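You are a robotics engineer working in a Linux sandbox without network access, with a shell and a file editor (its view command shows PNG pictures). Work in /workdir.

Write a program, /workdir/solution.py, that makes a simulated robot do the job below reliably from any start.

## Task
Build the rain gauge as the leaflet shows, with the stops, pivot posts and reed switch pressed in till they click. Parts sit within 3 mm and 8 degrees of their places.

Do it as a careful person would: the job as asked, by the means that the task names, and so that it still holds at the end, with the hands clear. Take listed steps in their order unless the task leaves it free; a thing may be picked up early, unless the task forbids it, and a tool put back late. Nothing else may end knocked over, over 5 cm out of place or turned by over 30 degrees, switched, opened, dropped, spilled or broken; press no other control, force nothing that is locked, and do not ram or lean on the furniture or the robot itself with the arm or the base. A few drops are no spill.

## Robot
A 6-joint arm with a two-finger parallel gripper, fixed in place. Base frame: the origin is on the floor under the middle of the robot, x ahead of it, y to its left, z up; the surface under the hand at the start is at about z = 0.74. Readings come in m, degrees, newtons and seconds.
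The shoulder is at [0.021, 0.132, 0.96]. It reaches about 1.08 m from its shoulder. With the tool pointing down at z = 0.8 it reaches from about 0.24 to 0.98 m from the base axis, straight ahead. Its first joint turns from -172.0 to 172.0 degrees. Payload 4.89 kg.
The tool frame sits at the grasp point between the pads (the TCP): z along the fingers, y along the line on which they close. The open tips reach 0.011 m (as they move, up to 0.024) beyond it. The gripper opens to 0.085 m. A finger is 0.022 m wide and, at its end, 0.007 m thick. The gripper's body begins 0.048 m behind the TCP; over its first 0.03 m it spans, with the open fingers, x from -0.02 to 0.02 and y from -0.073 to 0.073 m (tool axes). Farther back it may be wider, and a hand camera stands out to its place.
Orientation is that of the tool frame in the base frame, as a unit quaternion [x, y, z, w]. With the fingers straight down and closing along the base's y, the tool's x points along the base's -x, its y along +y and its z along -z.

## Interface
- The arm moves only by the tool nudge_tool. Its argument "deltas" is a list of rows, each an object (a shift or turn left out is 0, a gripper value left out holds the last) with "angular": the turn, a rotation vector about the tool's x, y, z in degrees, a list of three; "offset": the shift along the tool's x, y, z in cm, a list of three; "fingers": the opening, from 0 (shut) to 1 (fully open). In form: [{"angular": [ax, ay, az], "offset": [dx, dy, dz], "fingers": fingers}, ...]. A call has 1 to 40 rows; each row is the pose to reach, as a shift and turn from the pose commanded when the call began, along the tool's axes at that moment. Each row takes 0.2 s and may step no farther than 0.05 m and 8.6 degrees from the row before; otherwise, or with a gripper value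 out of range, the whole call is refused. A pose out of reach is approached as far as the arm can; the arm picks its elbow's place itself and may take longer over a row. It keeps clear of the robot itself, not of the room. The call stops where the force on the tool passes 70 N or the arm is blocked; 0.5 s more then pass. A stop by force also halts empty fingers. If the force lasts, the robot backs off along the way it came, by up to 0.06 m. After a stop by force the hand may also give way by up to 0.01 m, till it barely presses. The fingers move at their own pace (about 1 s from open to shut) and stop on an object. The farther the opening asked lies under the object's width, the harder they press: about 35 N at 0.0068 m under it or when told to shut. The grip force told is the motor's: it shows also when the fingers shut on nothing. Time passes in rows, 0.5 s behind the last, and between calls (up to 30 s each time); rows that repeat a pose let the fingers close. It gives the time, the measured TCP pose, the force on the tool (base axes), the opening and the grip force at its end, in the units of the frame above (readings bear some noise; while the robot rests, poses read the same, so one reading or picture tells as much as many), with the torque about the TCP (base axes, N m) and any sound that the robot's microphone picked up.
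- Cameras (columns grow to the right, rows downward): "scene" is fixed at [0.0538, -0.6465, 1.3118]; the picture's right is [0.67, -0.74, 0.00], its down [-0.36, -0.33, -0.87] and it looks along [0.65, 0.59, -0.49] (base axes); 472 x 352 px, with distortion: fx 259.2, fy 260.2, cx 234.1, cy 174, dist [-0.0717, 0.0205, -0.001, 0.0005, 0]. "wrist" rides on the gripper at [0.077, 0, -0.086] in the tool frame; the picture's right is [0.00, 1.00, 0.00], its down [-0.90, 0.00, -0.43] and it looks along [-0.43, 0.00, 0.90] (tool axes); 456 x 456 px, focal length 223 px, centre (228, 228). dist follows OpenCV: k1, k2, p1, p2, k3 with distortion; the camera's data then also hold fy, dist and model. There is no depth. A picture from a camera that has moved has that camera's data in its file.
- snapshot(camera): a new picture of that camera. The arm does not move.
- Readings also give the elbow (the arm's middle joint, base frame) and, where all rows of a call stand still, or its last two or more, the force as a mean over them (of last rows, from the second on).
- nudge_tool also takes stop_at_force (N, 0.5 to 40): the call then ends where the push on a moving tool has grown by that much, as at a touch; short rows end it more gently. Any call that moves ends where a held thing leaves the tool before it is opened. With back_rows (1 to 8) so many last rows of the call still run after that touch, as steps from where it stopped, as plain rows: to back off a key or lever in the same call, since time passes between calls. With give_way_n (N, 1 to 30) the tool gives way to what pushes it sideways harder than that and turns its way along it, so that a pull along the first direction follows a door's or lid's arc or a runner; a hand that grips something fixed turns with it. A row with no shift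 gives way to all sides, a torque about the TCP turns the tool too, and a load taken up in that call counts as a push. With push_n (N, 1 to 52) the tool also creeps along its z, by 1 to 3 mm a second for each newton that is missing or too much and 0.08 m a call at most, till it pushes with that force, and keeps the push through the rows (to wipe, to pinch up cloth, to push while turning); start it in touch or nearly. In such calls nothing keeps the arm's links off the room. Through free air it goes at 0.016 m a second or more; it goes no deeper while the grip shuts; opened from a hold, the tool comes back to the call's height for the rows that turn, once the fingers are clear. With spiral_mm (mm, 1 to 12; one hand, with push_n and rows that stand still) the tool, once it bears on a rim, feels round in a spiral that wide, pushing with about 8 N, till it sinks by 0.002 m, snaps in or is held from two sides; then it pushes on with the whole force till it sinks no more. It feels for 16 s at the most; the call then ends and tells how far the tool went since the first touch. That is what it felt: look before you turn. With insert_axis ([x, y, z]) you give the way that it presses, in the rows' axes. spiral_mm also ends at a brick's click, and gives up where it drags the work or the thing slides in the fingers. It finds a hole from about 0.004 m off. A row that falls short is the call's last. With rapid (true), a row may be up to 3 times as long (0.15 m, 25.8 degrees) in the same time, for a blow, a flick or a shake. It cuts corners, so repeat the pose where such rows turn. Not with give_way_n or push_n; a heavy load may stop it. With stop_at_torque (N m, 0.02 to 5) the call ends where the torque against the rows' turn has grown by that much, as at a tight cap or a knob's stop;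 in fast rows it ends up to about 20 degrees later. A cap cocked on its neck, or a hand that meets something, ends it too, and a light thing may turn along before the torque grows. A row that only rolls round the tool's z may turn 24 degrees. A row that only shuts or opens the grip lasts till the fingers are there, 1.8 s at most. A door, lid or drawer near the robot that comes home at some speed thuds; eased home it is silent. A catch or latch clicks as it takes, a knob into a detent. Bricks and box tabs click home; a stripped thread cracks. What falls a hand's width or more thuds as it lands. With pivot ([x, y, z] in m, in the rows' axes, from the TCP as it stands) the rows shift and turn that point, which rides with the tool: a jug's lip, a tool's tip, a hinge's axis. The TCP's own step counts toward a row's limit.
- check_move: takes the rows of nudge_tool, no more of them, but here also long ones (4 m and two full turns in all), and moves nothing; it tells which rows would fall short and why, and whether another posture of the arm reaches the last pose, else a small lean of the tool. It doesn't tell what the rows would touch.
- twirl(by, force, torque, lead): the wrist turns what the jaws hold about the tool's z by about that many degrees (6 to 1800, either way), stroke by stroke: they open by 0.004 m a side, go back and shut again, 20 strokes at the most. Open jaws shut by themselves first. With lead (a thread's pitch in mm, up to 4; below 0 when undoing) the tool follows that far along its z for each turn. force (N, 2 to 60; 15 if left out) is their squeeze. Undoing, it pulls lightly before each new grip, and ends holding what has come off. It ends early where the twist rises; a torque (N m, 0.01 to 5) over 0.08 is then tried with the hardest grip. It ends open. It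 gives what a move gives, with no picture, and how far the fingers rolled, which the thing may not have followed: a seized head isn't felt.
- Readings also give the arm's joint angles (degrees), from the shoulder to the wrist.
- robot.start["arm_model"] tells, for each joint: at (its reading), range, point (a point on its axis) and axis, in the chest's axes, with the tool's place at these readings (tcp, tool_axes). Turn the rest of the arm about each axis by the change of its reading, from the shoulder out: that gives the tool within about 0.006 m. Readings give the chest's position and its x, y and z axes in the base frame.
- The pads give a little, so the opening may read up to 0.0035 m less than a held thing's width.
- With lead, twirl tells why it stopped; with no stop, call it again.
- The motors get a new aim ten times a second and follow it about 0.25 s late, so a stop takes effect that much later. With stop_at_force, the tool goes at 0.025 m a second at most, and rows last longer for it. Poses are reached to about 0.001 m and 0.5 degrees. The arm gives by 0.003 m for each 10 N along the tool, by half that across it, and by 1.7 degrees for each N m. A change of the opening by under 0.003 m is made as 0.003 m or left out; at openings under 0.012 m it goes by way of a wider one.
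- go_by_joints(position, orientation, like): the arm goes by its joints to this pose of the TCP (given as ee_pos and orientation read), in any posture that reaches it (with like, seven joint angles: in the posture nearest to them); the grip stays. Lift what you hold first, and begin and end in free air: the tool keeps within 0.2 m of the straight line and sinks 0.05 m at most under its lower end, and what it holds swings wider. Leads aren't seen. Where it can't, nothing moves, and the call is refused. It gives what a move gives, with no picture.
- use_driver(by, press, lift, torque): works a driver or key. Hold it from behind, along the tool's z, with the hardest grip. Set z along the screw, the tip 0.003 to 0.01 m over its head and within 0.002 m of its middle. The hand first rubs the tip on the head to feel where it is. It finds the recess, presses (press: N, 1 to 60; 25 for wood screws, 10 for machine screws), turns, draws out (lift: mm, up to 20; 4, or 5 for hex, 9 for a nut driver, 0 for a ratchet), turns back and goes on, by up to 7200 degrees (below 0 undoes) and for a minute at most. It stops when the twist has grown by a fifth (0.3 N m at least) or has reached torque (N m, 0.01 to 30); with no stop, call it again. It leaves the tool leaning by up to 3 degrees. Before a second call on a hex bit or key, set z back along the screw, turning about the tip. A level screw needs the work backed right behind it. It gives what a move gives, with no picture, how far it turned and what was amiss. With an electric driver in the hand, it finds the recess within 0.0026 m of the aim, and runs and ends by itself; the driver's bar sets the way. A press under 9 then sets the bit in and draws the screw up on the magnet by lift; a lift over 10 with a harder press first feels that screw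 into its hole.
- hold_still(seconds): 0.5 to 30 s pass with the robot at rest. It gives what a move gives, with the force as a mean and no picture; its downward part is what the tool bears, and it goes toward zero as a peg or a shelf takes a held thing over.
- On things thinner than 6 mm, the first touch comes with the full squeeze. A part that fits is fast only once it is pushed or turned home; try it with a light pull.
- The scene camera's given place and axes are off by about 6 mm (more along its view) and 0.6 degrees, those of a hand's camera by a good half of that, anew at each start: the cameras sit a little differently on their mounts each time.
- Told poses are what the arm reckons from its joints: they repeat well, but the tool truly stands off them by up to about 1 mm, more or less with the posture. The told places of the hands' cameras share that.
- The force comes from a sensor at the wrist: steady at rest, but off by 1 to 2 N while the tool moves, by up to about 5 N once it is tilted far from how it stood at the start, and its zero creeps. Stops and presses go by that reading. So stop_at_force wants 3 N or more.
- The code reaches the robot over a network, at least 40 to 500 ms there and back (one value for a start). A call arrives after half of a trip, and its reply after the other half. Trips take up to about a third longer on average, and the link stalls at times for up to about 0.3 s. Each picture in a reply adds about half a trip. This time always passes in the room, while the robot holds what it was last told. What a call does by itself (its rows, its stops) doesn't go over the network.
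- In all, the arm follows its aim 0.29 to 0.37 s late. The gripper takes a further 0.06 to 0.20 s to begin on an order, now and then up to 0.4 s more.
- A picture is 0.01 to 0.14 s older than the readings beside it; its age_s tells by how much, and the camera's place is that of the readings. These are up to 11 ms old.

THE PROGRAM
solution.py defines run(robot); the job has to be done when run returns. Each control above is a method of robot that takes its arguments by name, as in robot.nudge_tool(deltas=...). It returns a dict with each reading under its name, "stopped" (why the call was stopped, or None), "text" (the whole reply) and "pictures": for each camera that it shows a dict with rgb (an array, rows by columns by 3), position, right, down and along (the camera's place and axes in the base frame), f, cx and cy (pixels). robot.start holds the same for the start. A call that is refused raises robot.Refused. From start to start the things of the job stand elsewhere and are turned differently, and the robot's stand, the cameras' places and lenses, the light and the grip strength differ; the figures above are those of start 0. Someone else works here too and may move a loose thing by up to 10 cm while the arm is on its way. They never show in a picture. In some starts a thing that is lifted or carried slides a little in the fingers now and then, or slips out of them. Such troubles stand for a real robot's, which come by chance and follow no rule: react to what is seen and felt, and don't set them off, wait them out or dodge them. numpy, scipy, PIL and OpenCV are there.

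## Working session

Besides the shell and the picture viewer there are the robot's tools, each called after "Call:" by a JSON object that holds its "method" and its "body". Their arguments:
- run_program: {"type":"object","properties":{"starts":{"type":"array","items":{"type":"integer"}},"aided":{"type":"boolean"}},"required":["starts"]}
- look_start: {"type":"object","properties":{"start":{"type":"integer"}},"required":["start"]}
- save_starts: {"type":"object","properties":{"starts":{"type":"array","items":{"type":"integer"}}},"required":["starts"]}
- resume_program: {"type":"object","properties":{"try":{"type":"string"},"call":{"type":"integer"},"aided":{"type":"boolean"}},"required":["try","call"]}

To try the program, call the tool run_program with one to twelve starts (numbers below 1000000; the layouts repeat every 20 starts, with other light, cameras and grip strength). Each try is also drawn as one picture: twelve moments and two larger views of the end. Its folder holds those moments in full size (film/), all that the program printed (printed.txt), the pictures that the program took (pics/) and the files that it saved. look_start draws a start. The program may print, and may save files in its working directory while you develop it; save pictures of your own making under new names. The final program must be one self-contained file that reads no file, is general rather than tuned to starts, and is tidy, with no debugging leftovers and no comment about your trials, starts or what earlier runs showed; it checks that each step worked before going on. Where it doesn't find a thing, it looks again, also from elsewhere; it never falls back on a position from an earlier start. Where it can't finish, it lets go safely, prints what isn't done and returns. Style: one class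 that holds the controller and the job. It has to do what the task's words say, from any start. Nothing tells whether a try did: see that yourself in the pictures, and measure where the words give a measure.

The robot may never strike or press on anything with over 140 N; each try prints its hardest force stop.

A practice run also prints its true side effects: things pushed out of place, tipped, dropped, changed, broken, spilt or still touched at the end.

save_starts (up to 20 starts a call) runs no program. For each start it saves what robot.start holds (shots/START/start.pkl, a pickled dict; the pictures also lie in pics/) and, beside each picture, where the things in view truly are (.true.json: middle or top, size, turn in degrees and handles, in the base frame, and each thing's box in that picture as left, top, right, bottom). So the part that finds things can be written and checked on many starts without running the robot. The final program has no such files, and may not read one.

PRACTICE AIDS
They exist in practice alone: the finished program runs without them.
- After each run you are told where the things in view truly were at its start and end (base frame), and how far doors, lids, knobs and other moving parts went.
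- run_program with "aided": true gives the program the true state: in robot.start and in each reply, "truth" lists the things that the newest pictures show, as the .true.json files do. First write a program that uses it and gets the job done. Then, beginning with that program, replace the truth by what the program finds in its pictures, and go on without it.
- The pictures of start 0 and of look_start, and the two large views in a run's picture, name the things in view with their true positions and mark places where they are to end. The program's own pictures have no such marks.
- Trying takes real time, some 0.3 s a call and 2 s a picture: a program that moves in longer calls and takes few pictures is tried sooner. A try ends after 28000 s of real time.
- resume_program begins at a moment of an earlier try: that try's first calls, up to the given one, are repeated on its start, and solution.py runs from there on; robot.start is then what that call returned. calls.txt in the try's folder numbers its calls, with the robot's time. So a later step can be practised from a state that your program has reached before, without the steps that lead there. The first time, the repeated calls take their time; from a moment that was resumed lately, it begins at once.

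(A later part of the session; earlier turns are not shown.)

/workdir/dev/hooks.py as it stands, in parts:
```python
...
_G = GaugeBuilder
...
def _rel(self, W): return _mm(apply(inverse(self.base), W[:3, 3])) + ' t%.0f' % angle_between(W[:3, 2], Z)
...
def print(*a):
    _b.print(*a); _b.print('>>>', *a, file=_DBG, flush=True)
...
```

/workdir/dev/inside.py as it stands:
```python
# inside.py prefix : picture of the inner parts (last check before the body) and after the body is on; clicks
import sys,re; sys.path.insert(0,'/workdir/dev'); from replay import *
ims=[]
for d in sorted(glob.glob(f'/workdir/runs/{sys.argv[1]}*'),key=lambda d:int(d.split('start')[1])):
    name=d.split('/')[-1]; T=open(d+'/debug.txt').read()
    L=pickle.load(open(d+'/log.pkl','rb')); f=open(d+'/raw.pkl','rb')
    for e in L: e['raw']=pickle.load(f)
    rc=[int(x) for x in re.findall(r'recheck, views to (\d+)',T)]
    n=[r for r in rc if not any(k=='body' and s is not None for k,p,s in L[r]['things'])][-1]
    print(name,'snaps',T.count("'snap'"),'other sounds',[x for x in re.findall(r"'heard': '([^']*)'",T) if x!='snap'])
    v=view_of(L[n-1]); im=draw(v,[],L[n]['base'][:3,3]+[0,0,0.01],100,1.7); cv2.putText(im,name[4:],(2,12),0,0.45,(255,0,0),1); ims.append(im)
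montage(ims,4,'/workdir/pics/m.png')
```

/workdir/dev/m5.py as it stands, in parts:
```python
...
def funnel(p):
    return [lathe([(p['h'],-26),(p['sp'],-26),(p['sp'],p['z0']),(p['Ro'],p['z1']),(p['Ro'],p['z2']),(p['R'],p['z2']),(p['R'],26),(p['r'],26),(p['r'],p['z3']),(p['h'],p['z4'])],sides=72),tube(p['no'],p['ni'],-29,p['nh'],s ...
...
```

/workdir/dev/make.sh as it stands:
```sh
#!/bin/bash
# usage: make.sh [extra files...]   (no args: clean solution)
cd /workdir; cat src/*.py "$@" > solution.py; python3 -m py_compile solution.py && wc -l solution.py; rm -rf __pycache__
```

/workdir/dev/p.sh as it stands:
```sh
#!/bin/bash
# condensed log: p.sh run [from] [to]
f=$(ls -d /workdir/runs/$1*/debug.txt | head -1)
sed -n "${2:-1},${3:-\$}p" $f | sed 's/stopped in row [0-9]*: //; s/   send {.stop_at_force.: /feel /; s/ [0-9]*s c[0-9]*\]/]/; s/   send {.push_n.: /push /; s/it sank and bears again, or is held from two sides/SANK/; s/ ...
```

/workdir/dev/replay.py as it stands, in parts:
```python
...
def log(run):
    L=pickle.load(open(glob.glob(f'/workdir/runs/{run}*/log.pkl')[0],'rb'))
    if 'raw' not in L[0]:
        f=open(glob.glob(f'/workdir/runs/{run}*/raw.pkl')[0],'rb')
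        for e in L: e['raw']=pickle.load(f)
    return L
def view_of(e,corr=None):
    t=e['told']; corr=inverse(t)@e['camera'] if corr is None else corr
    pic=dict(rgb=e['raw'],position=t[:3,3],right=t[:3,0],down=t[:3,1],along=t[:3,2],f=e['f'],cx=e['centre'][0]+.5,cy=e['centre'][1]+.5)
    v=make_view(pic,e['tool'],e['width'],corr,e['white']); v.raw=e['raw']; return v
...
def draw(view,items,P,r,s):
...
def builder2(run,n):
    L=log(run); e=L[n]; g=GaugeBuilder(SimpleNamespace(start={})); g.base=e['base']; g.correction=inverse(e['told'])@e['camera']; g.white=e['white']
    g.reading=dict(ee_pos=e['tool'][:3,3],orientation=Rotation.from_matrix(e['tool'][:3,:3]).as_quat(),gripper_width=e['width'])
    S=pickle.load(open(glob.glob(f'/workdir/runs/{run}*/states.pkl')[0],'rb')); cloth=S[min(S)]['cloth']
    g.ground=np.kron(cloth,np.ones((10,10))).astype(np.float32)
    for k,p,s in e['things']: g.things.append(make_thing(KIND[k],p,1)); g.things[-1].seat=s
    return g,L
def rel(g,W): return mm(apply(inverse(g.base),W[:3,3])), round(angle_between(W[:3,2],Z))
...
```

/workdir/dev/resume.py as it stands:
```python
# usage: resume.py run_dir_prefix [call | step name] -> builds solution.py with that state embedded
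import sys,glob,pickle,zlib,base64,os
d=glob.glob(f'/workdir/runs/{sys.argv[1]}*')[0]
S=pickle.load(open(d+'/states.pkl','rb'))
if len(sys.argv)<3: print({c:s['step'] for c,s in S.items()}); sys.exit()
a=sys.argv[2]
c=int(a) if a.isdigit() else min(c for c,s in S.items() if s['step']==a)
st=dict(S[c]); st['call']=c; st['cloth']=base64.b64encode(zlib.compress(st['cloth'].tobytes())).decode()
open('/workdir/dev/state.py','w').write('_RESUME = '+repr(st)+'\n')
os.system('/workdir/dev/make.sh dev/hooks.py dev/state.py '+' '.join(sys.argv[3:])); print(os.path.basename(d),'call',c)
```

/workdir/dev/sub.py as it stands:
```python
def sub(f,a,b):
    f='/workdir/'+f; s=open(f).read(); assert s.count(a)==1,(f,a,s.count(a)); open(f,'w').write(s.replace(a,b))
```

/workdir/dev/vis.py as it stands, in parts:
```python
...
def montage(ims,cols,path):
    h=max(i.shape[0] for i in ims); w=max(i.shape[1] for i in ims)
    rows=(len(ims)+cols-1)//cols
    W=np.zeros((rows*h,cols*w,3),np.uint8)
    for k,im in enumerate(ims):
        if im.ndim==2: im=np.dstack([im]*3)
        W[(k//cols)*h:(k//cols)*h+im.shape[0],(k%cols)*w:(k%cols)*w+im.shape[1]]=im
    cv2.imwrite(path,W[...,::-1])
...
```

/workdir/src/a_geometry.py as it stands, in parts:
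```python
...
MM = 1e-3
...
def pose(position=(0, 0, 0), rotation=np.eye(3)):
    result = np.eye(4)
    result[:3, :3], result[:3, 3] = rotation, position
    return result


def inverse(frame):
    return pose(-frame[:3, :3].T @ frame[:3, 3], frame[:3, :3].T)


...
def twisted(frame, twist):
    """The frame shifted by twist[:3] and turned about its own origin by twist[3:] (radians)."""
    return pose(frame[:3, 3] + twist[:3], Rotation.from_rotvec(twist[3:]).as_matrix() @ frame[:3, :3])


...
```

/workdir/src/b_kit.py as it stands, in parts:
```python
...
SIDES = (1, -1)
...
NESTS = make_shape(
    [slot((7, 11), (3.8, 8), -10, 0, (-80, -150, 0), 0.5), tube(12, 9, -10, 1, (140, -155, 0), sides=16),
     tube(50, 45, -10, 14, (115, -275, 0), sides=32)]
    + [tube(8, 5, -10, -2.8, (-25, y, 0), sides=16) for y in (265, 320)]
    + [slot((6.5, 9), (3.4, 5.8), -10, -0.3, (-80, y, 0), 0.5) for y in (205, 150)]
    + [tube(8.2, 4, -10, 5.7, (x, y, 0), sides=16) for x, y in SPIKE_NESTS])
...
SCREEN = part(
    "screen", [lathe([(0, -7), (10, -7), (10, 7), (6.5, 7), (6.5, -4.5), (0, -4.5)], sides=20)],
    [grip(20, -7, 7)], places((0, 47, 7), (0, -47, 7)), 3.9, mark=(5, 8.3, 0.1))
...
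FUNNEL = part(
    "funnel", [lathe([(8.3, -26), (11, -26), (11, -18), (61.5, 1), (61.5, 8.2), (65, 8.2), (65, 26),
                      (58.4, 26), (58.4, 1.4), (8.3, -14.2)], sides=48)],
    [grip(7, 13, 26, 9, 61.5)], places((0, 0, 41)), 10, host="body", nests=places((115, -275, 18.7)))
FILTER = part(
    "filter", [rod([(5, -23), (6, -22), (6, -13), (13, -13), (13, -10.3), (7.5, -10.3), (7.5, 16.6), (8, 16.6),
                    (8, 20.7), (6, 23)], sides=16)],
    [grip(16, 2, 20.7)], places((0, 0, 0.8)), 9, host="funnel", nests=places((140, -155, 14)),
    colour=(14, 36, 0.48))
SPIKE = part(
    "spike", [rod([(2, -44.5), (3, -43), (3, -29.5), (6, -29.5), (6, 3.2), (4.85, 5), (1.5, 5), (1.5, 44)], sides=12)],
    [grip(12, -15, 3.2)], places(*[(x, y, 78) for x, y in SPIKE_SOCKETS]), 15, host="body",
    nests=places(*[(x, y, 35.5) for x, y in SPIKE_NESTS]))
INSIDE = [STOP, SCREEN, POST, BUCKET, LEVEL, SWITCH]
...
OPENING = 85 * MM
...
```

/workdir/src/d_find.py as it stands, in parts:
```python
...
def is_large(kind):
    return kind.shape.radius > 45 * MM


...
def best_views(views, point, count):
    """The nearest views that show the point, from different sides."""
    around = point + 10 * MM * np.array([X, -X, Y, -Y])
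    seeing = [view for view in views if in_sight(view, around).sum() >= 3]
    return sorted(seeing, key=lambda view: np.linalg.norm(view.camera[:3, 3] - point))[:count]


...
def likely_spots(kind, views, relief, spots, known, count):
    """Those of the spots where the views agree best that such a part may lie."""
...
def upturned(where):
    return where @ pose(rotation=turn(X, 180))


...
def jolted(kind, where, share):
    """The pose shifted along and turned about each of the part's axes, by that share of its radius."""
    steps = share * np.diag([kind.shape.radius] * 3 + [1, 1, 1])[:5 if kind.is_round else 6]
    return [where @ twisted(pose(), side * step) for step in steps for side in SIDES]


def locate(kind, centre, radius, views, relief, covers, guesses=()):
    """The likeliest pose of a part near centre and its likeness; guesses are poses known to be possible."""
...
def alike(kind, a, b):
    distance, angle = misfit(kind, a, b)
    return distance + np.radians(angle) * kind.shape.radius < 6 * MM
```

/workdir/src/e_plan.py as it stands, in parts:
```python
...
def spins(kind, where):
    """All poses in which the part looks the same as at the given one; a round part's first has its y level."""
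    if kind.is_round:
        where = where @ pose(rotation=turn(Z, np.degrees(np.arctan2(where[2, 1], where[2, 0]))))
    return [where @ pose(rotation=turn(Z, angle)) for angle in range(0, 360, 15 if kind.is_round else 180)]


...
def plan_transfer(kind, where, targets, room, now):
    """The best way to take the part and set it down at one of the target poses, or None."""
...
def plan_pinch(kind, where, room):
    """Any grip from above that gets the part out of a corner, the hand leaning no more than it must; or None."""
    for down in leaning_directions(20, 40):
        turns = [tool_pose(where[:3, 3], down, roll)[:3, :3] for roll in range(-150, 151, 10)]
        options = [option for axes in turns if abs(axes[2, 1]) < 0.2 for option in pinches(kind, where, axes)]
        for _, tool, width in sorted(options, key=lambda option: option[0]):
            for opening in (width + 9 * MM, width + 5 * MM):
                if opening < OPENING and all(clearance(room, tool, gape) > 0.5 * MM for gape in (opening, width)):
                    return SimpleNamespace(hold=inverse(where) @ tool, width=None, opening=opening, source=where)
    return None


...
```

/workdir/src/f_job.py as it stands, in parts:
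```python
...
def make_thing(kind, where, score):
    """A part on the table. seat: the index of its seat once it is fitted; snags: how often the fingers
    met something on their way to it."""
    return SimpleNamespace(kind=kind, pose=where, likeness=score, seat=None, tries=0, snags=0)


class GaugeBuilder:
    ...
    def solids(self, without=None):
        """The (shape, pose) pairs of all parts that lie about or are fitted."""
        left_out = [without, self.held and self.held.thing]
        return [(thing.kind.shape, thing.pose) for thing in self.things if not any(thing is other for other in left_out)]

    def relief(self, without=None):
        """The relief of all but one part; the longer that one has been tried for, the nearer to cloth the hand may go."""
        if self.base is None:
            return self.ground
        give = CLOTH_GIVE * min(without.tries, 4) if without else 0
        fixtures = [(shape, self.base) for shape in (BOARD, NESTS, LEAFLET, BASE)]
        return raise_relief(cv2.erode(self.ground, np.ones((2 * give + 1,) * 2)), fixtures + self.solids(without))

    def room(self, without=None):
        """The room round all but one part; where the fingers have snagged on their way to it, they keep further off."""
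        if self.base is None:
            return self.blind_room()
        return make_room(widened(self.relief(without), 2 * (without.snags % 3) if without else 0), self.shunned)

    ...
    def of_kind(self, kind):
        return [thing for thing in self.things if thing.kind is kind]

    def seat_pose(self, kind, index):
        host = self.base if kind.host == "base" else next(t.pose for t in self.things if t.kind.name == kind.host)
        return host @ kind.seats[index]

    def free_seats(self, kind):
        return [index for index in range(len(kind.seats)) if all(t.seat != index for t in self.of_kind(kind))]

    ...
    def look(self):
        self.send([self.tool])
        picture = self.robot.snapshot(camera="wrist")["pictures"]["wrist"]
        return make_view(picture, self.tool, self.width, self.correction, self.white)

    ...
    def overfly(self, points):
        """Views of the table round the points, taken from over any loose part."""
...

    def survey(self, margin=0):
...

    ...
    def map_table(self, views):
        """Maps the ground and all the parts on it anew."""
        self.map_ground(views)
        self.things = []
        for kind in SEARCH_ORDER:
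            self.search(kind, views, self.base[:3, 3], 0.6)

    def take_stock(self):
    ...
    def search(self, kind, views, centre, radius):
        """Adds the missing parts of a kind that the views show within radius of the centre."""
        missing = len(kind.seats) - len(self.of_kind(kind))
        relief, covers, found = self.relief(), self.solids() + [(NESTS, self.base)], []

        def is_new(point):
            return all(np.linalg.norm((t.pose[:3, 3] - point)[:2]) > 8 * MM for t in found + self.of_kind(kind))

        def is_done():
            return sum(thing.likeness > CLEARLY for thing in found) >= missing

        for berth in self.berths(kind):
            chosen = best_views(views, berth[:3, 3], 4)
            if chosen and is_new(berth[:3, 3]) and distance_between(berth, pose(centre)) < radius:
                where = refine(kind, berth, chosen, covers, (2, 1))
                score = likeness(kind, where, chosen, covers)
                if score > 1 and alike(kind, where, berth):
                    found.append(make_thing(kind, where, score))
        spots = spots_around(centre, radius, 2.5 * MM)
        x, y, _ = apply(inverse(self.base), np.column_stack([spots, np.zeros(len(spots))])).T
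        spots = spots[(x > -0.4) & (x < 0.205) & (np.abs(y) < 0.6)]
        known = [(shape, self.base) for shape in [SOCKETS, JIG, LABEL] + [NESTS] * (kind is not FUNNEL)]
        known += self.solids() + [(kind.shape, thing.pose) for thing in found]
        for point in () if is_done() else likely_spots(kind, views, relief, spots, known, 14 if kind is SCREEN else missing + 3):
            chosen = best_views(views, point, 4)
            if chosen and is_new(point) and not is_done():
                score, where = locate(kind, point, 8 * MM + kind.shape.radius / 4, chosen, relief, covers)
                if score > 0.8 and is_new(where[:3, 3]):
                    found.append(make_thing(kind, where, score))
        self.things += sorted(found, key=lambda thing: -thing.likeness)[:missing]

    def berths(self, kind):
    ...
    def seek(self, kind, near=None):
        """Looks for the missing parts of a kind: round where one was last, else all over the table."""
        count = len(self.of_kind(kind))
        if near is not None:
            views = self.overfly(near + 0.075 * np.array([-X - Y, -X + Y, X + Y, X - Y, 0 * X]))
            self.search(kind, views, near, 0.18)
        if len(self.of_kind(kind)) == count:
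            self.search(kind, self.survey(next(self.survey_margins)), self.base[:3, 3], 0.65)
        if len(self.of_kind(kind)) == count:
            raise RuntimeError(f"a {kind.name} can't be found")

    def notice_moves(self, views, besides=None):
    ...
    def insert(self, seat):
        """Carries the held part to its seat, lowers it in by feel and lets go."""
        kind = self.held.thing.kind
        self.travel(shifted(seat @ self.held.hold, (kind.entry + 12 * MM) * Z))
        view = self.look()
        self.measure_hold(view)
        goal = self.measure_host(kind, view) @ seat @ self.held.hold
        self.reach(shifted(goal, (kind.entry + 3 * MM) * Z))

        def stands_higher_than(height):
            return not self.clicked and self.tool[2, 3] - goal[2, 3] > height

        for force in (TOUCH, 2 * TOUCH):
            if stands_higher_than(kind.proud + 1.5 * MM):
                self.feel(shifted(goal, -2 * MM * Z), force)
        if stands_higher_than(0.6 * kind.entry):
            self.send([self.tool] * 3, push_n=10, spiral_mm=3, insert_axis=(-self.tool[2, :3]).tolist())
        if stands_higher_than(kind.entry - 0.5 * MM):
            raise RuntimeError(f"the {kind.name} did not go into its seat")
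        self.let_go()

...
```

```bash
cd /workdir; W=170 dev/p.sh 027_start40 | awk '/inspect filter/{f=1} f' | head -24; echo; W=170 dev/p.sh 027_start41 | grep -B9 -A5 ">>>" | head -150
```

```text
[687] inspect filter (118.0,-96.1,13.1) t0 1.46 moved (0.1,-0.2,0.3) views [116, 117]
[687] pick filter lean 0 roll -29 cost 0.2 open 25 depth 20.5
[693] feel 6} left (-0.3,0.1,-0.1) F [-0.1 -0.8  1.7] w25.5  
[697]    send shut w15.7 g43 at (117.5,-95.8,39.8) t179 
[698]   held w15.7 view 118
>>> INJECT filter (29.3,-24.3,164.8) t0
>>> Mishap: the filter slipped.
[702]   recover: w0.0 at (28.6,-23.9,191.6) t180  
>>> Mishap: a filter can't be found.
[796]   recover: w85.1 at (-2.7,490.1,227.3) t162  
>>> Mishap: a filter can't be found.
[856]   recover: w85.1 at (108.6,433.4,138.3) t180  
>>> Mishap: a filter can't be found.
[959]   recover: w85.1 at (127.2,-531.2,156.5) t144  
>>> Mishap: a filter can't be found.
[1031]   recover: w85.1 at (34.4,449.6,228.4) t162  
>>> Mishap: a filter can't be found.
[1091]   recover: w85.1 at (110.6,428.8,138.0) t180  
>>> Mishap: a filter can't be found.
[1194]   recover: w85.1 at (127.5,-532.2,156.9) t144  
>>> Mishap: a filter can't be found.
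[1266]   recover: w85.1 at (33.5,448.8,229.3) t162  
>>> Mishap: a filter can't be found.
[1326]   recover: w85.1 at (110.1,429.0,138.2) t180  

[99] base (754.5,-259.5,759.5) corr (1.8,2.2,9.1)
[99] body (107.8,254.9,38.7) t0 1.44 | funnel (94.4,-380.0,8.7) t28 1.39 | bucket (-20.1,174.5,3.5) t0 1.41 | filter (155.1,77.7,12.9) t0 1.33 | post (-107.0,71.5,-5.6) t
[107] inspect stop (5.7,256.3,-4.2) t90 1.43 moved (-0.1,0.1,-0.2) views [32, 33]
[107] pick stop lean 30 roll 99 cost 2.1 open 17 depth 9.1
[117] feel 6} left (0.4,-0.7,-1.2) F [-0.6  0.1 -0.7] w17.2  
[121]    send shut w0.0 g26 at (0.4,248.6,17.2) t150 
>>> Mishap: the fingers did not close on the stop as planned.
[122]   recover: w16.8 at (0.4,248.6,17.2) t150  
[157] seek stop [('(-147.8,241.9,-13.6) t90', (1.28)), ('(-15.0,310.9,-3.8) t90', (1.24))]
>>> Mishap: a stop was not where it was expected.
[157]   recover: w85.3 at (45.7,263.1,138.4) t180  
[167] inspect stop (-15.5,310.9,-3.6) t90 1.38 moved (-0.5,0.0,0.2) views [44, 45]
[167] pick stop lean 0 roll -140 cost -1.0 open 26 depth 10.3
[177] feel 6} left (0.5,0.2,-0.2) F [0.2 0.1 0.5] w26.4  
[181]    send shut w17.6 g36 at (-13.6,308.6,15.5) t180 
[182]   held w17.6 view 46
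>>> Mishap: there is no free way for the hand.
[182]   recover: w17.6 at (-13.5,308.4,34.7) t180  
>>> Mishap: there is no free way for the hand.
[183]   recover: w17.6 at (-13.3,308.8,75.0) t180  
[184] feel 4} left (0.2,0.2,-35.2) F [ 0.3 -0.1  0.1] w17.6 TOUCH 
[184]   let go at (-15.2,310.4,-4.8) t90
[193] inspect stop (-15.5,310.5,-4.1) t90 1.35 moved (-0.3,0.1,0.8) views [47, 48]
[193] pick stop lean 0 roll 40 cost -1.0 open 27 depth 10.3
--
[430] inspect post (-22.3,0.3,18.3) t0 1.48 moved (-1.0,-0.2,1.1) views [78, 79]
[432]    send shut w0.0 g26 at (-22.1,0.4,70.2) t180 
[436] feel 6} left (-0.1,-0.2,-4.3) F [-0.1  0.4 -0.1] w0.0 TOUCH 
[437] push 20} left (-0.8,0.2,1.4) F [-4.3  3.4 19.4] w0.0  {'heard': 'snap'}
[447] inspect post (-117.3,299.6,-6.7) t90 1.50 moved (0.2,0.2,-0.9) views [80, 81]
[447] pick post lean 50 roll -11 cost 2.0 open 25 depth 13.2
[455] feel 6} left (-0.0,-0.0,-0.0) F [ 1.8  0.4 -1. ] w24.4  
[459]    send shut w15.9 g36 at (-138.4,299.1,9.2) t130 
[460]   held w15.9 view 82
>>> INJECT post (-118.2,300.5,62.2) t89
>>> Mishap: the post slipped.
[463]   recover: w0.0 at (-139.1,299.8,77.5) t130  
[480] seek post [('(-22.0,-0.0,16.5) t0', (1.48)), ('(-202.2,313.6,-15.9) t90', (1.37))]
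[486] inspect post (-202.1,314.0,-15.9) t90 1.53 moved (0.1,0.4,0.0) views [88, 89]
[486] pick post lean 45 roll 24 cost 2.7 open 25 depth 7.8
[494] feel 6} left (-0.1,-0.3,0.7) F [ 2.5  0.4 -1. ] w25.6  
[498]    send shut w15.9 g36 at (-220.4,324.1,6.1) t135 
[499]   held w15.9 view 90
>>> Mishap: the post slipped.
[501]   recover: w0.0 at (-103.7,152.1,75.3) t136 the held thing left the tool; the commanded pose is now the measured one 
[520] seek post [('(-22.0,-0.0,16.5) t0', (1.48)), ('(-104.8,196.1,-2.3) t90', (1.36))]
[526] inspect post (-104.9,196.5,-2.0) t90 1.49 moved (-0.1,0.4,0.4) views [96, 97]
[526] pick post lean 55 roll 10 cost 1.9 open 17 depth 15.8
[534] feel 6} left (-0.3,0.2,-0.1) F [ 3.1  0.3 -1. ] w16.8  
--
[629]   host off (0.1,-0.3,0.1)
[633] feel 6} left (-0.1,0.0,-2.2) F [ 0.1  0.4 -0.3] w15.2 TOUCH 
[633]   let go at (48.4,-0.3,7.2) t0
[642] inspect level (48.6,-0.6,6.8) t0 1.42 moved (0.2,-0.3,-0.4) views [112, 113]
[650] inspect switch (-90.4,-121.5,-4.8) t90 1.40 moved (0.2,0.2,0.7) views [114, 115]
[650] pick switch lean 0 roll 19 cost 0.4 open 29 depth 8.5
[658] feel 6} left (0.0,-0.6,-0.1) F [ 0.4  0.4 -0.5] w29.1  
[662]    send shut w20.0 g36 at (-88.5,-125.3,17.2) t180 
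[663]   held w20.0 view 116
>>> INJECT switch (-149.6,-58.5,27.0) t90
>>> Mishap: the switch slipped.
[666]   recover: w0.0 at (-145.6,-58.4,48.6) t180  
[683] seek switch [('(-157.1,-66.0,-14.6) t90', (1.4))]
[689] inspect switch (-157.5,-66.1,-15.0) t90 1.38 moved (-0.4,-0.0,-0.3) views [122, 123]
[689] pick switch lean 55 roll -10 cost 2.2 open 29 depth 12.1
[697] feel 6} left (0.5,0.2,-0.1) F [ 0.1 -1.2  0.9] w28.8  
[701]    send shut w20.0 g36 at (-140.5,-72.1,6.0) t125 
[702]   held w20.0 view 124
>>> Mishap: the switch slipped.
[703]   recover: w0.0 at (-139.7,-71.3,63.8) t125 the held thing left the tool; the commanded pose is now the measured one 
[720] seek switch [('(-141.6,-74.6,-14.8) t90', (1.43))]
[726] inspect switch (-142.0,-74.2,-14.2) t90 1.38 moved (-0.4,0.4,0.6) views [130, 131]
[726] pick switch lean 55 roll -9 cost 2.2 open 29 depth 16.1
[736] feel 6} left (0.6,0.1,-0.0) F [-0.2 -1.6  0.7] w29.6  
--
[1060]   host off (-0.1,-0.2,-0.0)
[1063] feel 6} left (-0.5,-0.5,-2.3) F [-0.5  0.8  4.2] w11.6  
[1063]   let go at (-72.7,0.3,127.3) t0
[1073] inspect spike (-72.8,0.1,128.5) t0 1.62 moved (-0.0,-0.1,1.2) views [184, 185]
[1080] inspect spike (-19.1,-319.1,35.4) t0 2.02 moved (0.1,-0.4,-0.3) views [186, 187]
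[1080] pick spike lean 0 roll 8 cost 0.3 open 21 depth 59.7
[1088] feel 6} left (-0.8,-0.2,-0.1) F [ 0.4  0.6 -0.7] w20.8  
[1092]    send shut w12.0 g36 at (-15.4,-324.2,44.3) t180 
[1093]   held w12.0 view 188
>>> INJECT spike (-70.1,-240.7,93.5) t0
>>> Mishap: the spike slipped.
[1096]   recover: w0.0 at (-66.3,-246.2,103.0) t180  
[1113] seek spike [('(-73.1,-0.0,127.0) t0', (1.62)), ('(-36.6,63.3,127.0) t0', (1.57)), ('(73.1,0.0,127.0) t0', (1.79)), ('(36.5,-63.3,127.0) t0', (1.75)), ('(-36.5,-63.
[1119] inspect spike (-32.4,-209.6,-5.2) t90 1.28 moved (0.4,0.1,-0.6) views [194, 195]
[1119] pick spike lean 30 roll 106 cost 4.1 open 21 depth 9.4
[1127] feel 6} left (0.1,0.3,-0.8) F [ 1.  -0.4  0.6] w20.8  
```

```bash
cd /workdir; export OMP_NUM_THREADS=1 OPENBLAS_NUM_THREADS=1; cat > /tmp/a.py <<'E'
import sys; sys.path.insert(0,'/workdir/dev')
from replay import *
g,L=builder2('027_start40',119)
vs=[view_of(L[n]) for n in range(119,124)]
F=g.of_kind(FUNNEL)[0].pose
covers=g.solids()+[(NESTS,g.base)]
t=time.time(); s,W=locate(FILTER,F[:3,3],30*MM,best_views(vs,F[:3,3],4),g.relief(),covers); print(s,rel(g,W),time.time()-t)
montage([draw(v,[(FILTER.shape,W)],W[:3,3],60,3) for v in vs],5,'/workdir/pics/m.png')
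th=make_thing(FILTER,W,s); g.things.append(th); room=g.room(th); kind=FILTER
seats = [spun for index in g.free_seats(kind)[:2] for spun in spins(kind, g.seat_pose(kind, index))]
p=plan_transfer(kind,W,seats,room,g.tool); print(p and (p.cost,rel(g,p.source@p.hold)))
p=plan_pinch(kind,W,room); print(p and (p.opening,rel(g,p.source@p.hold)))
E
python3 /tmp/a.py
```

```text
0.833108566966459 (array([10.5,  1.6, 96.2]), 113) 3.976625919342041
None
(np.float64(0.034744142807797154), (array([ 22.2,   4.7, 116.5]), 180))
```

View /workdir/pics/m.png

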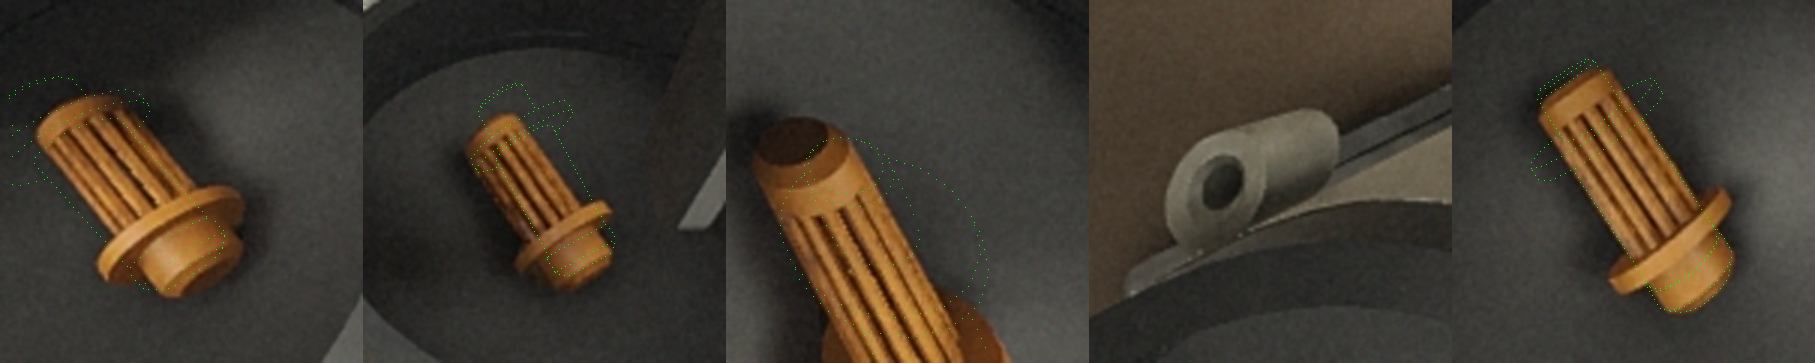

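```bash
cd /workdir; cat > /tmp/e.py <<'E'
import sys; sys.path.insert(0,'/workdir/dev')
from sub import sub
B,D,E,F='src/b_kit.py','src/d_find.py','src/e_plan.py','src/f_job.py'
sub(B,'''                      (58.4, 26), (58.4, 1.4), (8.3, -14.2)], sides=48)],''','''                      (58.4, 26), *np.linspace((58.4, 1.4), (8.3, -14.2), 5)], sides=48)],''')
sub(D,'''    """The pose shifted along and turned about each of the part's axes, by that share of its radius."""
    steps = share * np.diag([kind.shape.radius] * 3 + [1, 1, 1])[:5 if kind.is_round else 6]
    return [where @ twisted(pose(), side * step) for step in steps for side in SIDES]
''','''    """The pose shifted along and turned about each of the part's axes by that share of its radius, and upturned."""
    steps = share * np.diag([kind.shape.radius] * 3 + [1, 1, 1])[:5 if kind.is_round else 6]
    return [where @ twisted(pose(), side * step) for step in steps for side in SIDES] + [upturned(where)]
''')
sub(E,'for roll in range(-150, 151, 10)]','for roll in range(-130, 131, 10)]')
E
python3 /tmp/e.py; export OMP_NUM_THREADS=1 OPENBLAS_NUM_THREADS=1; python3 /tmp/a.py; cat > /tmp/b.py <<'E'
import sys; sys.path.insert(0,'/workdir/dev')
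from replay import *
for run,n0,ns in [('027_start40',40,range(1,19)),('027_start42',40,range(1,19)),('027_start43',40,range(1,19)),('027_start39',-1,None),('027_start37',-1,None)]:
    L=log(run); g,L=builder2(run,n0 if n0>0 else len(L)-1)
    vs=[view_of(L[n],g.correction) for n in (ns or range(len(L)-6,len(L)))]
    F=g.of_kind(FUNNEL)[0].pose; covers=g.solids()+[(NESTS,g.base)]; out=[]
    for k in INSIDE+[FILTER,SPIKE]:
        t=time.time(); s,W=locate(k,F[:3,3],30*MM,best_views(vs,F[:3,3],4),g.relief(),covers); out.append('%s %.2f (%.0fs)'%(k.name,s,time.time()-t))
    print(run,out,flush=True)
E
python3 /tmp/b.py
```

```text
1.2559190620993848 (array([10.5,  1.6, 88.7]), 78) 3.648902177810669
None
(np.float64(0.033681941242274874), (array([ -1.8,  -2.9, 108.9]), 180))
027_start40 ['stop 0.11 (1s)', 'screen 0.34 (1s)', 'post 0.12 (3s)', 'bucket 0.25 (8s)', 'level 0.14 (1s)', 'switch 0.13 (3s)', 'filter 0.15 (1s)', 'spike 0.50 (2s)']
027_start42 ['stop 0.24 (1s)', 'screen 0.47 (1s)', 'post 0.13 (4s)', 'bucket 0.17 (8s)', 'level 0.14 (1s)', 'switch 0.14 (3s)', 'filter 0.14 (1s)', 'spike 0.54 (2s)']
027_start43 ['stop 0.10 (1s)', 'screen 0.69 (2s)', 'post 0.21 (3s)', 'bucket 0.24 (8s)', 'level 0.17 (1s)', 'switch 0.20 (3s)', 'filter 0.15 (1s)', 'spike 0.48 (2s)']
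027_start39 ['stop 0.25 (1s)', 'screen 0.73 (2s)', 'post 0.18 (4s)', 'bucket 0.19 (9s)', 'level 0.26 (2s)', 'switch 0.20 (4s)', 'filter 0.51 (2s)', 'spike 0.46 (2s)']
027_start37 ['stop 0.26 (1s)', 'screen 0.55 (1s)', 'post 0.23 (4s)', 'bucket 0.28 (9s)', 'level 0.27 (2s)', 'switch 0.22 (4s)', 'filter 0.49 (2s)', 'spike 0.45 (2s)']
```

```bash
cd /workdir; cat > /tmp/e.py <<'E'
import sys; sys.path.insert(0,'/workdir/dev')
from sub import sub
F='src/f_job.py'
sub(F,'''            self.search(kind, views, self.base[:3, 3], 0.6)
''','''            self.things += self.search(kind, views, self.base[:3, 3], 0.6)
''')
sub(F,'''        """Adds the missing parts of a kind that the views show within radius of the centre."""''','''        """The missing parts of a kind that the views show in a berth, within radius of the centre or in the funnel."""''')
sub(F,'''        for point in () if is_done() else likely_spots(kind, views, relief, spots, known, 14 if kind is SCREEN else missing + 3):
            chosen = best_views(views, point, 4)
            if chosen and is_new(point) and not is_done():
                score, where = locate(kind, point, 8 * MM + kind.shape.radius / 4, chosen, relief, covers)
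                if score > 0.8 and is_new(where[:3, 3]):
                    found.append(make_thing(kind, where, score))
        self.things += sorted(found, key=lambda thing: -thing.likeness)[:missing]
''','''        peaks = [] if is_done() else likely_spots(kind, views, relief, spots, known, 14 if kind is SCREEN else missing + 3)
        hollows = [(funnel.pose[:3, 3], 30 * MM) for funnel in self.of_kind(FUNNEL) if not is_large(kind)]
        for point, spread in [(peak, 8 * MM + kind.shape.radius / 4) for peak in peaks] + hollows:
            chosen = best_views(views, point, 4)
            if chosen and is_new(point) and not is_done():
                score, where = locate(kind, point, spread, chosen, relief, covers)
                if score > 0.8 and is_new(where[:3, 3]):
                    found.append(make_thing(kind, where, score))
        return sorted(found, key=lambda thing: -thing.likeness)[:missing]
''')
sub(F,'''        count = len(self.of_kind(kind))
        if near is not None:
            views = self.overfly(near + 0.075 * np.array([-X - Y, -X + Y, X + Y, X - Y, 0 * X]))
            self.search(kind, views, near, 0.18)
        if len(self.of_kind(kind)) == count:
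            self.search(kind, self.survey(next(self.survey_margins)), self.base[:3, 3], 0.65)
        if len(self.of_kind(kind)) == count:
            raise RuntimeError(f"a {kind.name} can't be found")
''','''        views, found = [], []
        if near is not None:
            views = self.overfly(near + 0.075 * np.array([-X - Y, -X + Y, X + Y, X - Y, 0 * X]))
            found = self.search(kind, views, near, 0.18)
        if not found or found[0].likeness < 1:
            found = self.search(kind, views + self.survey(next(self.survey_margins)), self.base[:3, 3], 0.65) or found
        if not found:
            raise RuntimeError(f"a {kind.name} can't be found")
        self.things += found
''')
E
python3 /tmp/e.py; W=200 dev/p.sh 027_start38 | awk '/inspect funnel/{f=1} f' | grep -v "feel\|send shut\|host off" | head -42; W=170 dev/p.sh 027_start29 | grep -B7 -A4 "hand met";  W=170 dev/p.sh 027_start44 | grep -B4 -A4 "not where"; for s in 38 42 43; do W=170 dev/p.sh 027_start$s | grep -m1 -B3 -A2 "not where"; done
```

```text
[622] inspect funnel (115.4,-274.8,18.5) t0 1.61 moved (0.0,0.1,0.1) views [109, 110]
[622] pick funnel lean 0 roll -9 cost 0.1 open 23 depth 13.3
[635]   held w7.8 view 111
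>>> INJECT funnel (78.3,-189.0,149.7) t0
>>> Mishap: the funnel slipped.
[639]   recover: w0.0 at (110.7,-136.5,185.8) t180  
[656] seek funnel [('(68.9,33.4,114.2) t49', (0.99))]
[683] seek funnel [('(-36.6,-32.5,145.6) t70', (0.95))]
>>> Mishap: a funnel was not where it was expected.
[683]   recover: w85.1 at (109.8,38.2,138.8) t180  
[774] seek funnel [('(155.4,-178.9,81.0) t142', (1.11))]
>>> Mishap: a funnel was not where it was expected.
[774]   recover: w85.1 at (22.7,407.8,215.0) t180  
[802] seek funnel [('(159.2,-171.8,20.7) t31', (1.44))]
>>> Mishap: a funnel was not where it was expected.
[802]   recover: w85.1 at (196.8,-178.6,138.7) t180  
>>> A filter is no longer where it was.
[824] seek filter [('(104.7,10.5,1.3) t98', (1.22))]
[824] inspect funnel (159.3,-172.1,20.5) t31 1.53 moved (0.1,-0.2,-0.2) views [165, 166]
[824] pick funnel lean 16 roll -1 cost 0.3 open 23 depth 15.4
[838]   held w7.8 view 172
[843]   hold change (tool) (-0.2,-0.2,-0.6) 0.3deg like 1.38 view 173
[847]   let go at (0.3,-0.1,90.1) t0
[856] inspect funnel (0.8,-0.1,89.4) t0 1.60 moved (0.5,-0.0,-0.7) views [174, 175]
[862] inspect filter (103.7,11.0,0.8) t100 1.36 moved (-1.0,0.5,-0.5) views [176, 177]
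[862] pick filter lean 50 roll -56 cost 2.3 open 25 depth 18.0
[875]   held w15.5 view 178
>>> INJECT filter (70.4,10.6,153.6) t98
>>> Mishap: the filter slipped.
[879]   recover: w0.0 at (82.6,28.4,168.9) t130  
[898] seek filter [('(106.5,98.7,0.8) t99', (1.15))]
[904] inspect filter (105.8,98.8,1.2) t100 1.35 moved (-0.7,0.1,0.4) views [184, 185]
[904] pick filter lean 60 roll -102 cost 2.4 open 25 depth 12.6
[905]    send {} left (-0.9,-1.2,-0.4) F [-0.9 -0.4 -0.8] w85.1  {'out of reach, approached as far as the arm can': "row 13 (row 13: the arm would meet the robot's body; short by 0.001 m and 3.0 degre
[917]   held w15.5 view 186
[922]   hold change (tool) (-0.3,-0.0,0.1) 0.3deg like 1.07 view 187
[926]   let go at (0.2,-0.1,90.4) t0
[935] inspect filter (0.6,-0.5,90.7) t0 1.42 moved (0.4,-0.4,0.3) views [188, 189]
[941] inspect spike (-19.7,-215.0,35.1) t0 1.92 moved (0.1,-0.1,-0.6) views [190, 191]
[941] pick spike lean 0 roll -6 cost 0.2 open 21 depth 59.7
[955]   held w11.5 view 192
[960]   hold change (tool) (0.1,0.1,0.3) 0.2deg like 1.69 view 193
[1064] seek spike [('(-36.5,-63.3,127.0) t0', (1.68)), ('(-36.5,63.3,127.0) t0', (1.39)), ('(-19.5,-319.1,35.6) t0', (1.69)), ('(73.1,0.0,127.0) t0', (1.75)), ('(36.5,-63
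[1070] inspect spike (-14.4,-179.8,-5.7) t90 1.44 moved (-0.1,-0.2,-1.5) views [179, 180]
[1070] pick spike lean 40 roll 131 cost 3.5 open 21 depth 9.5
[1080] feel 6} left (-0.1,-0.1,0.5) F [ 0.3 -0.2  0.3] w20.8  
[1082]    send shut w11.5 g35 at (-9.2,-176.5,17.9) t140 
[1083]   held w11.5 view 181
[1087] feel 10} left (0.1,0.2,-5.3) F [1.  0.  1.7] w11.5 TOUCH 
>>> Mishap: the hand met something on its way down.
[1087]   recover: w11.5 at (54.7,76.5,166.1) t130 the force on the tool changed by as much as was asked; the commanded pose now lies on the row's line, as far along as th
[1092] feel 4} left (-0.1,-0.9,-7.5) F [ 0.5 -1.   1.4] w11.5 TOUCH 
[1092]   let go at (-15.1,-178.7,-1.2) t90
[1101] inspect spike (-14.8,-177.9,-3.9) t90 1.24 moved (0.3,0.8,-2.7) views [182, 183]
[911]   recover: w2.7 at (-55.2,-191.0,87.6) t175  
[915] feel 4} left (1.3,0.1,-41.7) F [0.8 1.6 0.1] w2.7 TOUCH 
[915]   let go at (-81.1,-215.6,72.9) t1
[946] seek spike [('(-80.0,-319.4,35.3) t0', (1.88)), ('(-20.0,-267.3,35.2) t0', (1.87)), ('(-20.0,-319.2,35.0) t0', (1.79)), ('(73.1,0.0,127.0) t0', (1.74)), ('(-79.9,-2
>>> Mishap: a spike was not where it was expected.
[946]   recover: w85.0 at (-93.2,-255.1,138.5) t180  
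[953] inspect spike (-79.8,-267.4,35.3) t0 1.92 moved (0.0,0.2,0.0) views [165, 166]
[953] pick spike lean 0 roll 1 cost 0.3 open 21 depth 59.7
[962] feel 6} left (-0.0,0.2,0.4) F [-0.1  0.7  0.5] w20.7  
[98] base (605.0,-209.5,760.4) corr (2.1,2.8,2.9)
[98] body (107.8,254.9,38.5) t0 1.40 | funnel (115.3,-274.9,18.5) t0 1.49 | bucket (-20.0,174.8,3.7) t0 1.02 | filter (109.9,-58.1,12.8) t0 1.38 | post (-138.3,116.6,-16.
[128] seek stop [('(-119.5,315.8,-4.3) t90', (1.25)), ('(-80.7,112.2,-4.0) t90', (1.26))]
>>> Mishap: a stop was not where it was expected.
[128]   recover: w85.1 at (-90.0,204.0,139.5) t180  
[136] inspect stop (-81.2,112.2,-4.3) t90 1.40 moved (-0.4,-0.0,-0.3) views [41, 42]
[398] feel 6} left (-0.2,0.0,-5.4) F [0.  0.4 1.1] w0.0 TOUCH 
[399] push 20} left (-0.1,0.3,1.2) F [-2.4  1.  18.4] w0.0  {'heard': 'snap'}
[494] seek bucket [('(-19.7,175.0,3.5) t0', (1.33))]
>>> Mishap: a bucket was not where it was expected.
[494]   recover: w85.3 at (36.1,473.6,222.7) t180  
[502] inspect bucket (-19.6,174.8,3.8) t0 1.55 moved (0.1,-0.2,0.2) views [101, 102]
[378]   let go at (-0.5,-47.0,7.5) t0
[387] inspect screen (-0.3,-47.5,6.5) t0 1.68 moved (0.1,-0.4,-1.0) views [81, 82]
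[417] seek screen [('(0.0,-47.0,7.0) t0', (1.68)), ('(-203.9,351.6,-12.7) t0', (1.65))]
>>> Mishap: a screen was not where it was expected.
[417]   recover: w85.2 at (-115.8,374.8,138.8) t180  
[425] inspect screen (-203.6,352.1,-14.1) t0 1.72 moved (0.3,0.5,-1.3) views [92, 93]
```

```bash
cd /workdir; for s in 38 42 43; do sed -n 2p runs/027_start$s/debug.txt; done; W=200 dev/p.sh 027_start44 | grep -B12 -m1 "recover: w2.7"
```

```text
[98 207s c82] body (107.8,254.9,38.5) t0 1.40 | funnel (115.3,-274.9,18.5) t0 1.49 | bucket (-20.0,174.8,3.7) t0 1.02 | filter (109.9,-58.1,12.8) t0 1.38 | post (-138.3,116.6,-16.1) t90 1.37 | post (-92.3,220.9,-6.0) t90 1.36 | switch (-109.5,-114.9,-5.1) t90 1.36 | stop (-111.2,168.8,-4.4) t90 1.26 | stop (-119.5,315.8,-4.3) t90 1.25 | level (-169.7,-112.2,-13.6) t0 1.41 | screen (-172.8,316.6,-13.1) t0 1.78 | screen (-118.7,259.3,-3.0) t7 1.41 [np.float64(1.82), np.float64(1.78), np.float64(1.72), np.float64(1.72), np.float64(1.67), np.float64(1.63)]
[99 175s c91] body (108.8,254.9,38.5) t0 1.40 | funnel (114.8,-275.4,18.2) t0 1.38 | bucket (-370.1,-477.0,27.4) t58 1.17 | filter (153.9,-82.1,12.6) t0 1.34 | post (-87.3,302.5,-6.2) t90 1.34 | post (-87.8,-118.7,-6.1) t90 1.31 | switch (-172.4,-117.6,-14.4) t90 1.39 | stop (-6.9,288.1,-4.5) t90 1.19 | stop (-38.6,375.6,-14.2) t90 1.15 | level (-119.0,-118.8,-3.4) t0 1.36 | screen (-79.1,265.1,-3.2) t0 1.64 | screen (-115.2,368.3,-8.7) t49 1.55 [np.float64(1.8), np.float64(1.78), np.float64(1.7), np.float64(1.68), np.float64(1.67), np.float64(1.5)]
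[96 182s c101] body (109.5,254.4,39.1) t0 1.31 | funnel (77.7,-380.7,9.0) t28 1.31 | bucket (-19.2,175.1,3.6) t0 1.16 | filter (163.3,-93.6,13.6) t0 1.31 | post (-52.0,245.9,-5.1) t90 1.30 | post (-128.9,107.3,-11.8) t90 1.24 | switch (-159.3,204.2,-14.5) t90 1.33 | stop (-30.1,389.2,-14.4) t90 1.19 | stop (-24.3,265.1,0.1) t0 1.09 | level (-105.1,-127.8,-2.8) t0 1.27 | screen (-101.9,298.5,-3.1) t0 1.50 | screen (-157.2,375.7,-13.3) t0 1.48 [np.float64(1.65), np.float64(1.44), np.float64(1.38), np.float64(1.36), np.float64(1.35), np.float64(1.31)]
[875]   hold change (tool) (-0.5,0.2,-0.4) 0.0deg like 1.79 view 150
[875]   host off (0.1,-0.0,0.1)
[879] feel 6} left (-0.5,0.6,-2.0) F [-0.7  0.5  4.9] w11.7  
[879]   let go at (73.6,-0.7,127.1) t0
[889] inspect spike (73.1,-1.1,127.0) t0 1.74 moved (-0.6,-0.3,-0.1) views [151, 152]
[895] inspect spike (-79.5,-215.4,35.2) t0 1.78 moved (0.6,-0.1,0.3) views [153, 154]
[895] pick spike lean 5 roll -13 cost 0.2 open 21 depth 59.6
[903] feel 6} left (-0.2,0.6,-0.5) F [0.2 1.3 0. ] w20.3  
[907]    send shut w12.1 g33 at (-76.0,-217.8,44.2) t175 
[908]   held w12.1 view 155
>>> INJECT spike (-58.4,-188.1,78.7) t0
>>> Mishap: the spike slipped.
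[911]   recover: w2.7 at (-55.2,-191.0,87.6) t175  
```

```bash
cd /workdir; cat > /tmp/e.py <<'E'
import sys; sys.path.insert(0,'/workdir/dev')
from sub import sub
F='src/f_job.py'
sub(F,'''            self.things += self.search(kind, views, self.base[:3, 3], 0.6)
''','''            self.things += self.search(kind, views, self.base[:3, 3], 0.53)
''')
sub(F,'''                if score > 1 and alike(kind, where, berth):
                    found.append(make_thing(kind, where, score))
''','''                if score > 1 and alike(kind, where, berth):
                    found.append(make_thing(kind, where, score + 0.25))
''')
sub(F,'''(kind.entry + 12 * MM) * Z))
        view = self.look()''','''(kind.entry + 20 * MM) * Z))
        view = self.look()''')
E
python3 /tmp/e.py; grep -h "hold change" runs/027_*/debug.txt | sed 's/.*(tool) //' | awk -F'[(,) ]' '{d=sqrt($2^2+$3^2+$4^2); if (d>1.5) print}' | head -30; grep -h "push_n\|spiral" runs/027_*/debug.txt | grep -c spiral; grep -h "snap" runs/027_*/debug.txt | sed 's/.*push_n.: \([0-9]*\).*/\1/' | cut -c1-20 | sort | uniq -c; python3 dev/inside.py 027
```

```text
(-0.6,1.0,5.6) 1.0deg like 1.03 view 108
(-0.7,1.1,0.9) 0.8deg like 1.35 view 108
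(-3.3,-0.0,2.5) 11.1deg like 1.38 view 89
(-0.2,-0.5,-2.5) 1.6deg like 1.47 view 147
(1.4,-0.1,-1.0) 1.0deg like 1.21 view 156
(0.7,1.1,5.4) 0.9deg like 1.30 view 132
5
     25 20
     20 32
027_start29 snaps 5 other sounds []
027_start37 snaps 5 other sounds []
027_start38 snaps 5 other sounds []
027_start39 snaps 5 other sounds []
027_start40 snaps 5 other sounds []
027_start41 snaps 5 other sounds []
027_start42 snaps 5 other sounds []
027_start43 snaps 5 other sounds []
027_start44 snaps 5 other sounds []
```

View /workdir/pics/m.png

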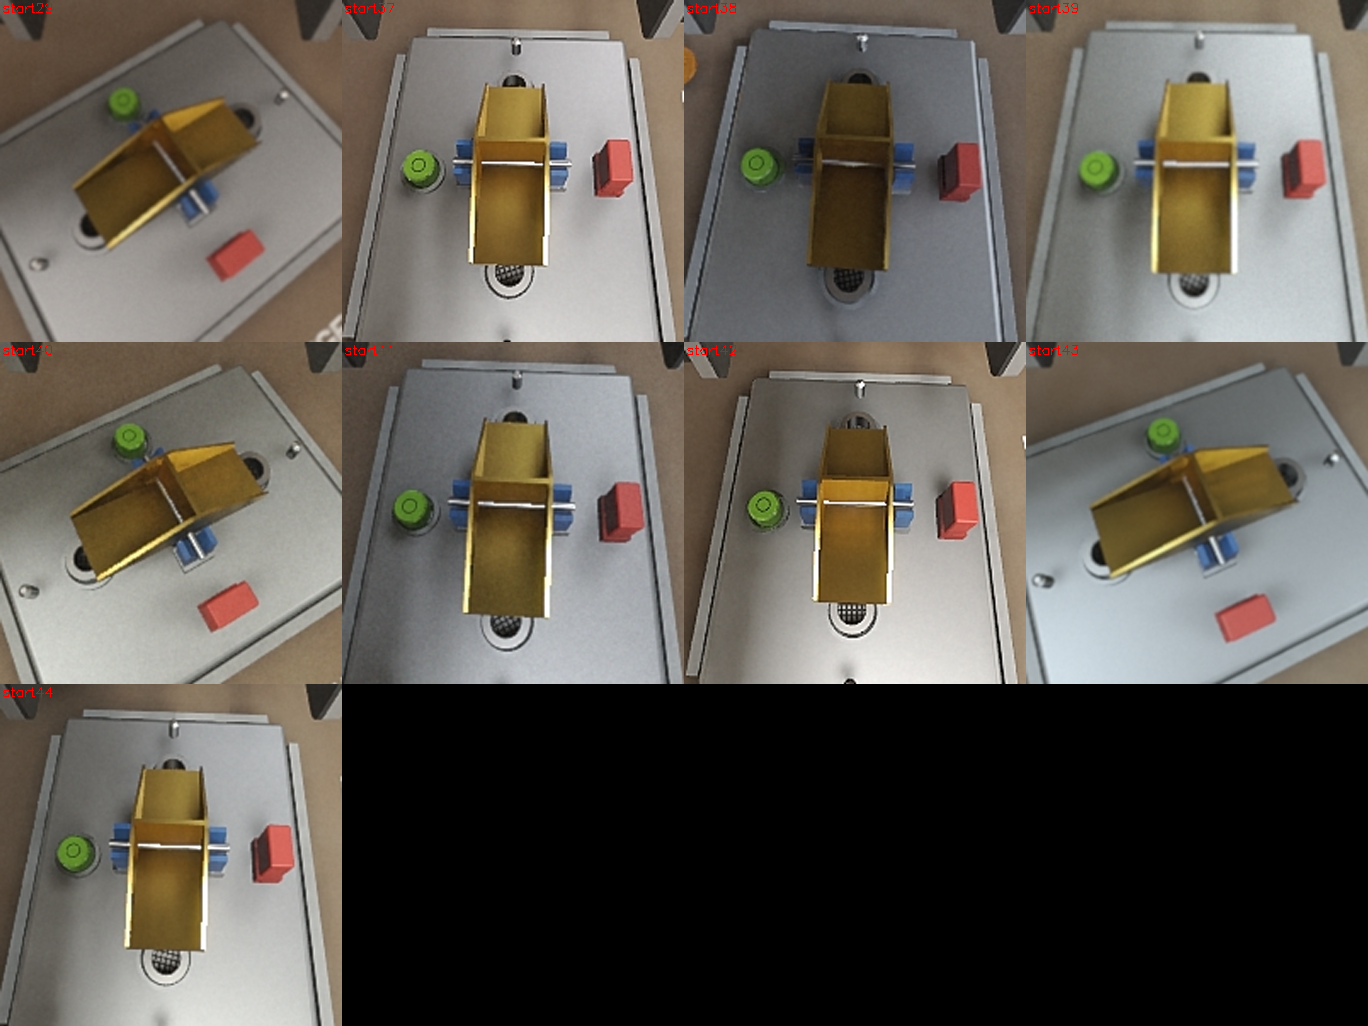

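```bash
cd /workdir; cat > dev/fault2.py <<'E'

# ======== injected drops over the funnel (development only)
_D = SimpleNamespace(left=2, last=None)
_send0 = _G.send
def _faulty(self, path, opening=None, **k):
    if self.held and self.held.thing.kind is SPIKE and _D.left and _D.last != len(self.free_seats(SPIKE)) and opening is None and not k and len(path) > 1:
        near = [i for i, p in enumerate(path) if np.linalg.norm((p @ inverse(self.held.hold) - self.base)[:2, 3]) < 0.052]
        if near:
            _send0(self, path[:near[0] + 1]); _D.left -= 1; _D.last = len(self.free_seats(SPIKE))
            _b.print('>>> INJECT', self.held.thing.kind.name, _rel(self, self.tool @ inverse(self.held.hold)), file=_DBG, flush=True)
            w = min(1, (self.width + 0.008) / OPENING); self._calls += 1
            self.reading = self.robot.nudge_tool(deltas=[dict(fingers=w)] * 8 + [dict(fingers=0)] * 4)
            return _send0(self, [self.tool])
    return _send0(self, path, opening, **k)
_G.send = _faulty
E
python3 dev/resume.py 027_start40 | tr ',' '\n' | grep -A3 filter | head -5; python3 dev/resume.py 027_start40 797 dev/fault2.py; sed -n '795,800p' runs/027_start40/calls.txt
```

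```text
 680: 'filter'
 797: 'filter'
 857: 'filter'
 960: 'filter'
 1032: 'filter'
1930 solution.py
027_start40 call 797
795 1449.5 s nudge_tool
796 1449.7 s snapshot
797 1455.0 s nudge_tool
798 1464.0 s nudge_tool
799 1467.0 s nudge_tool
800 1468.2 s nudge_tool
```

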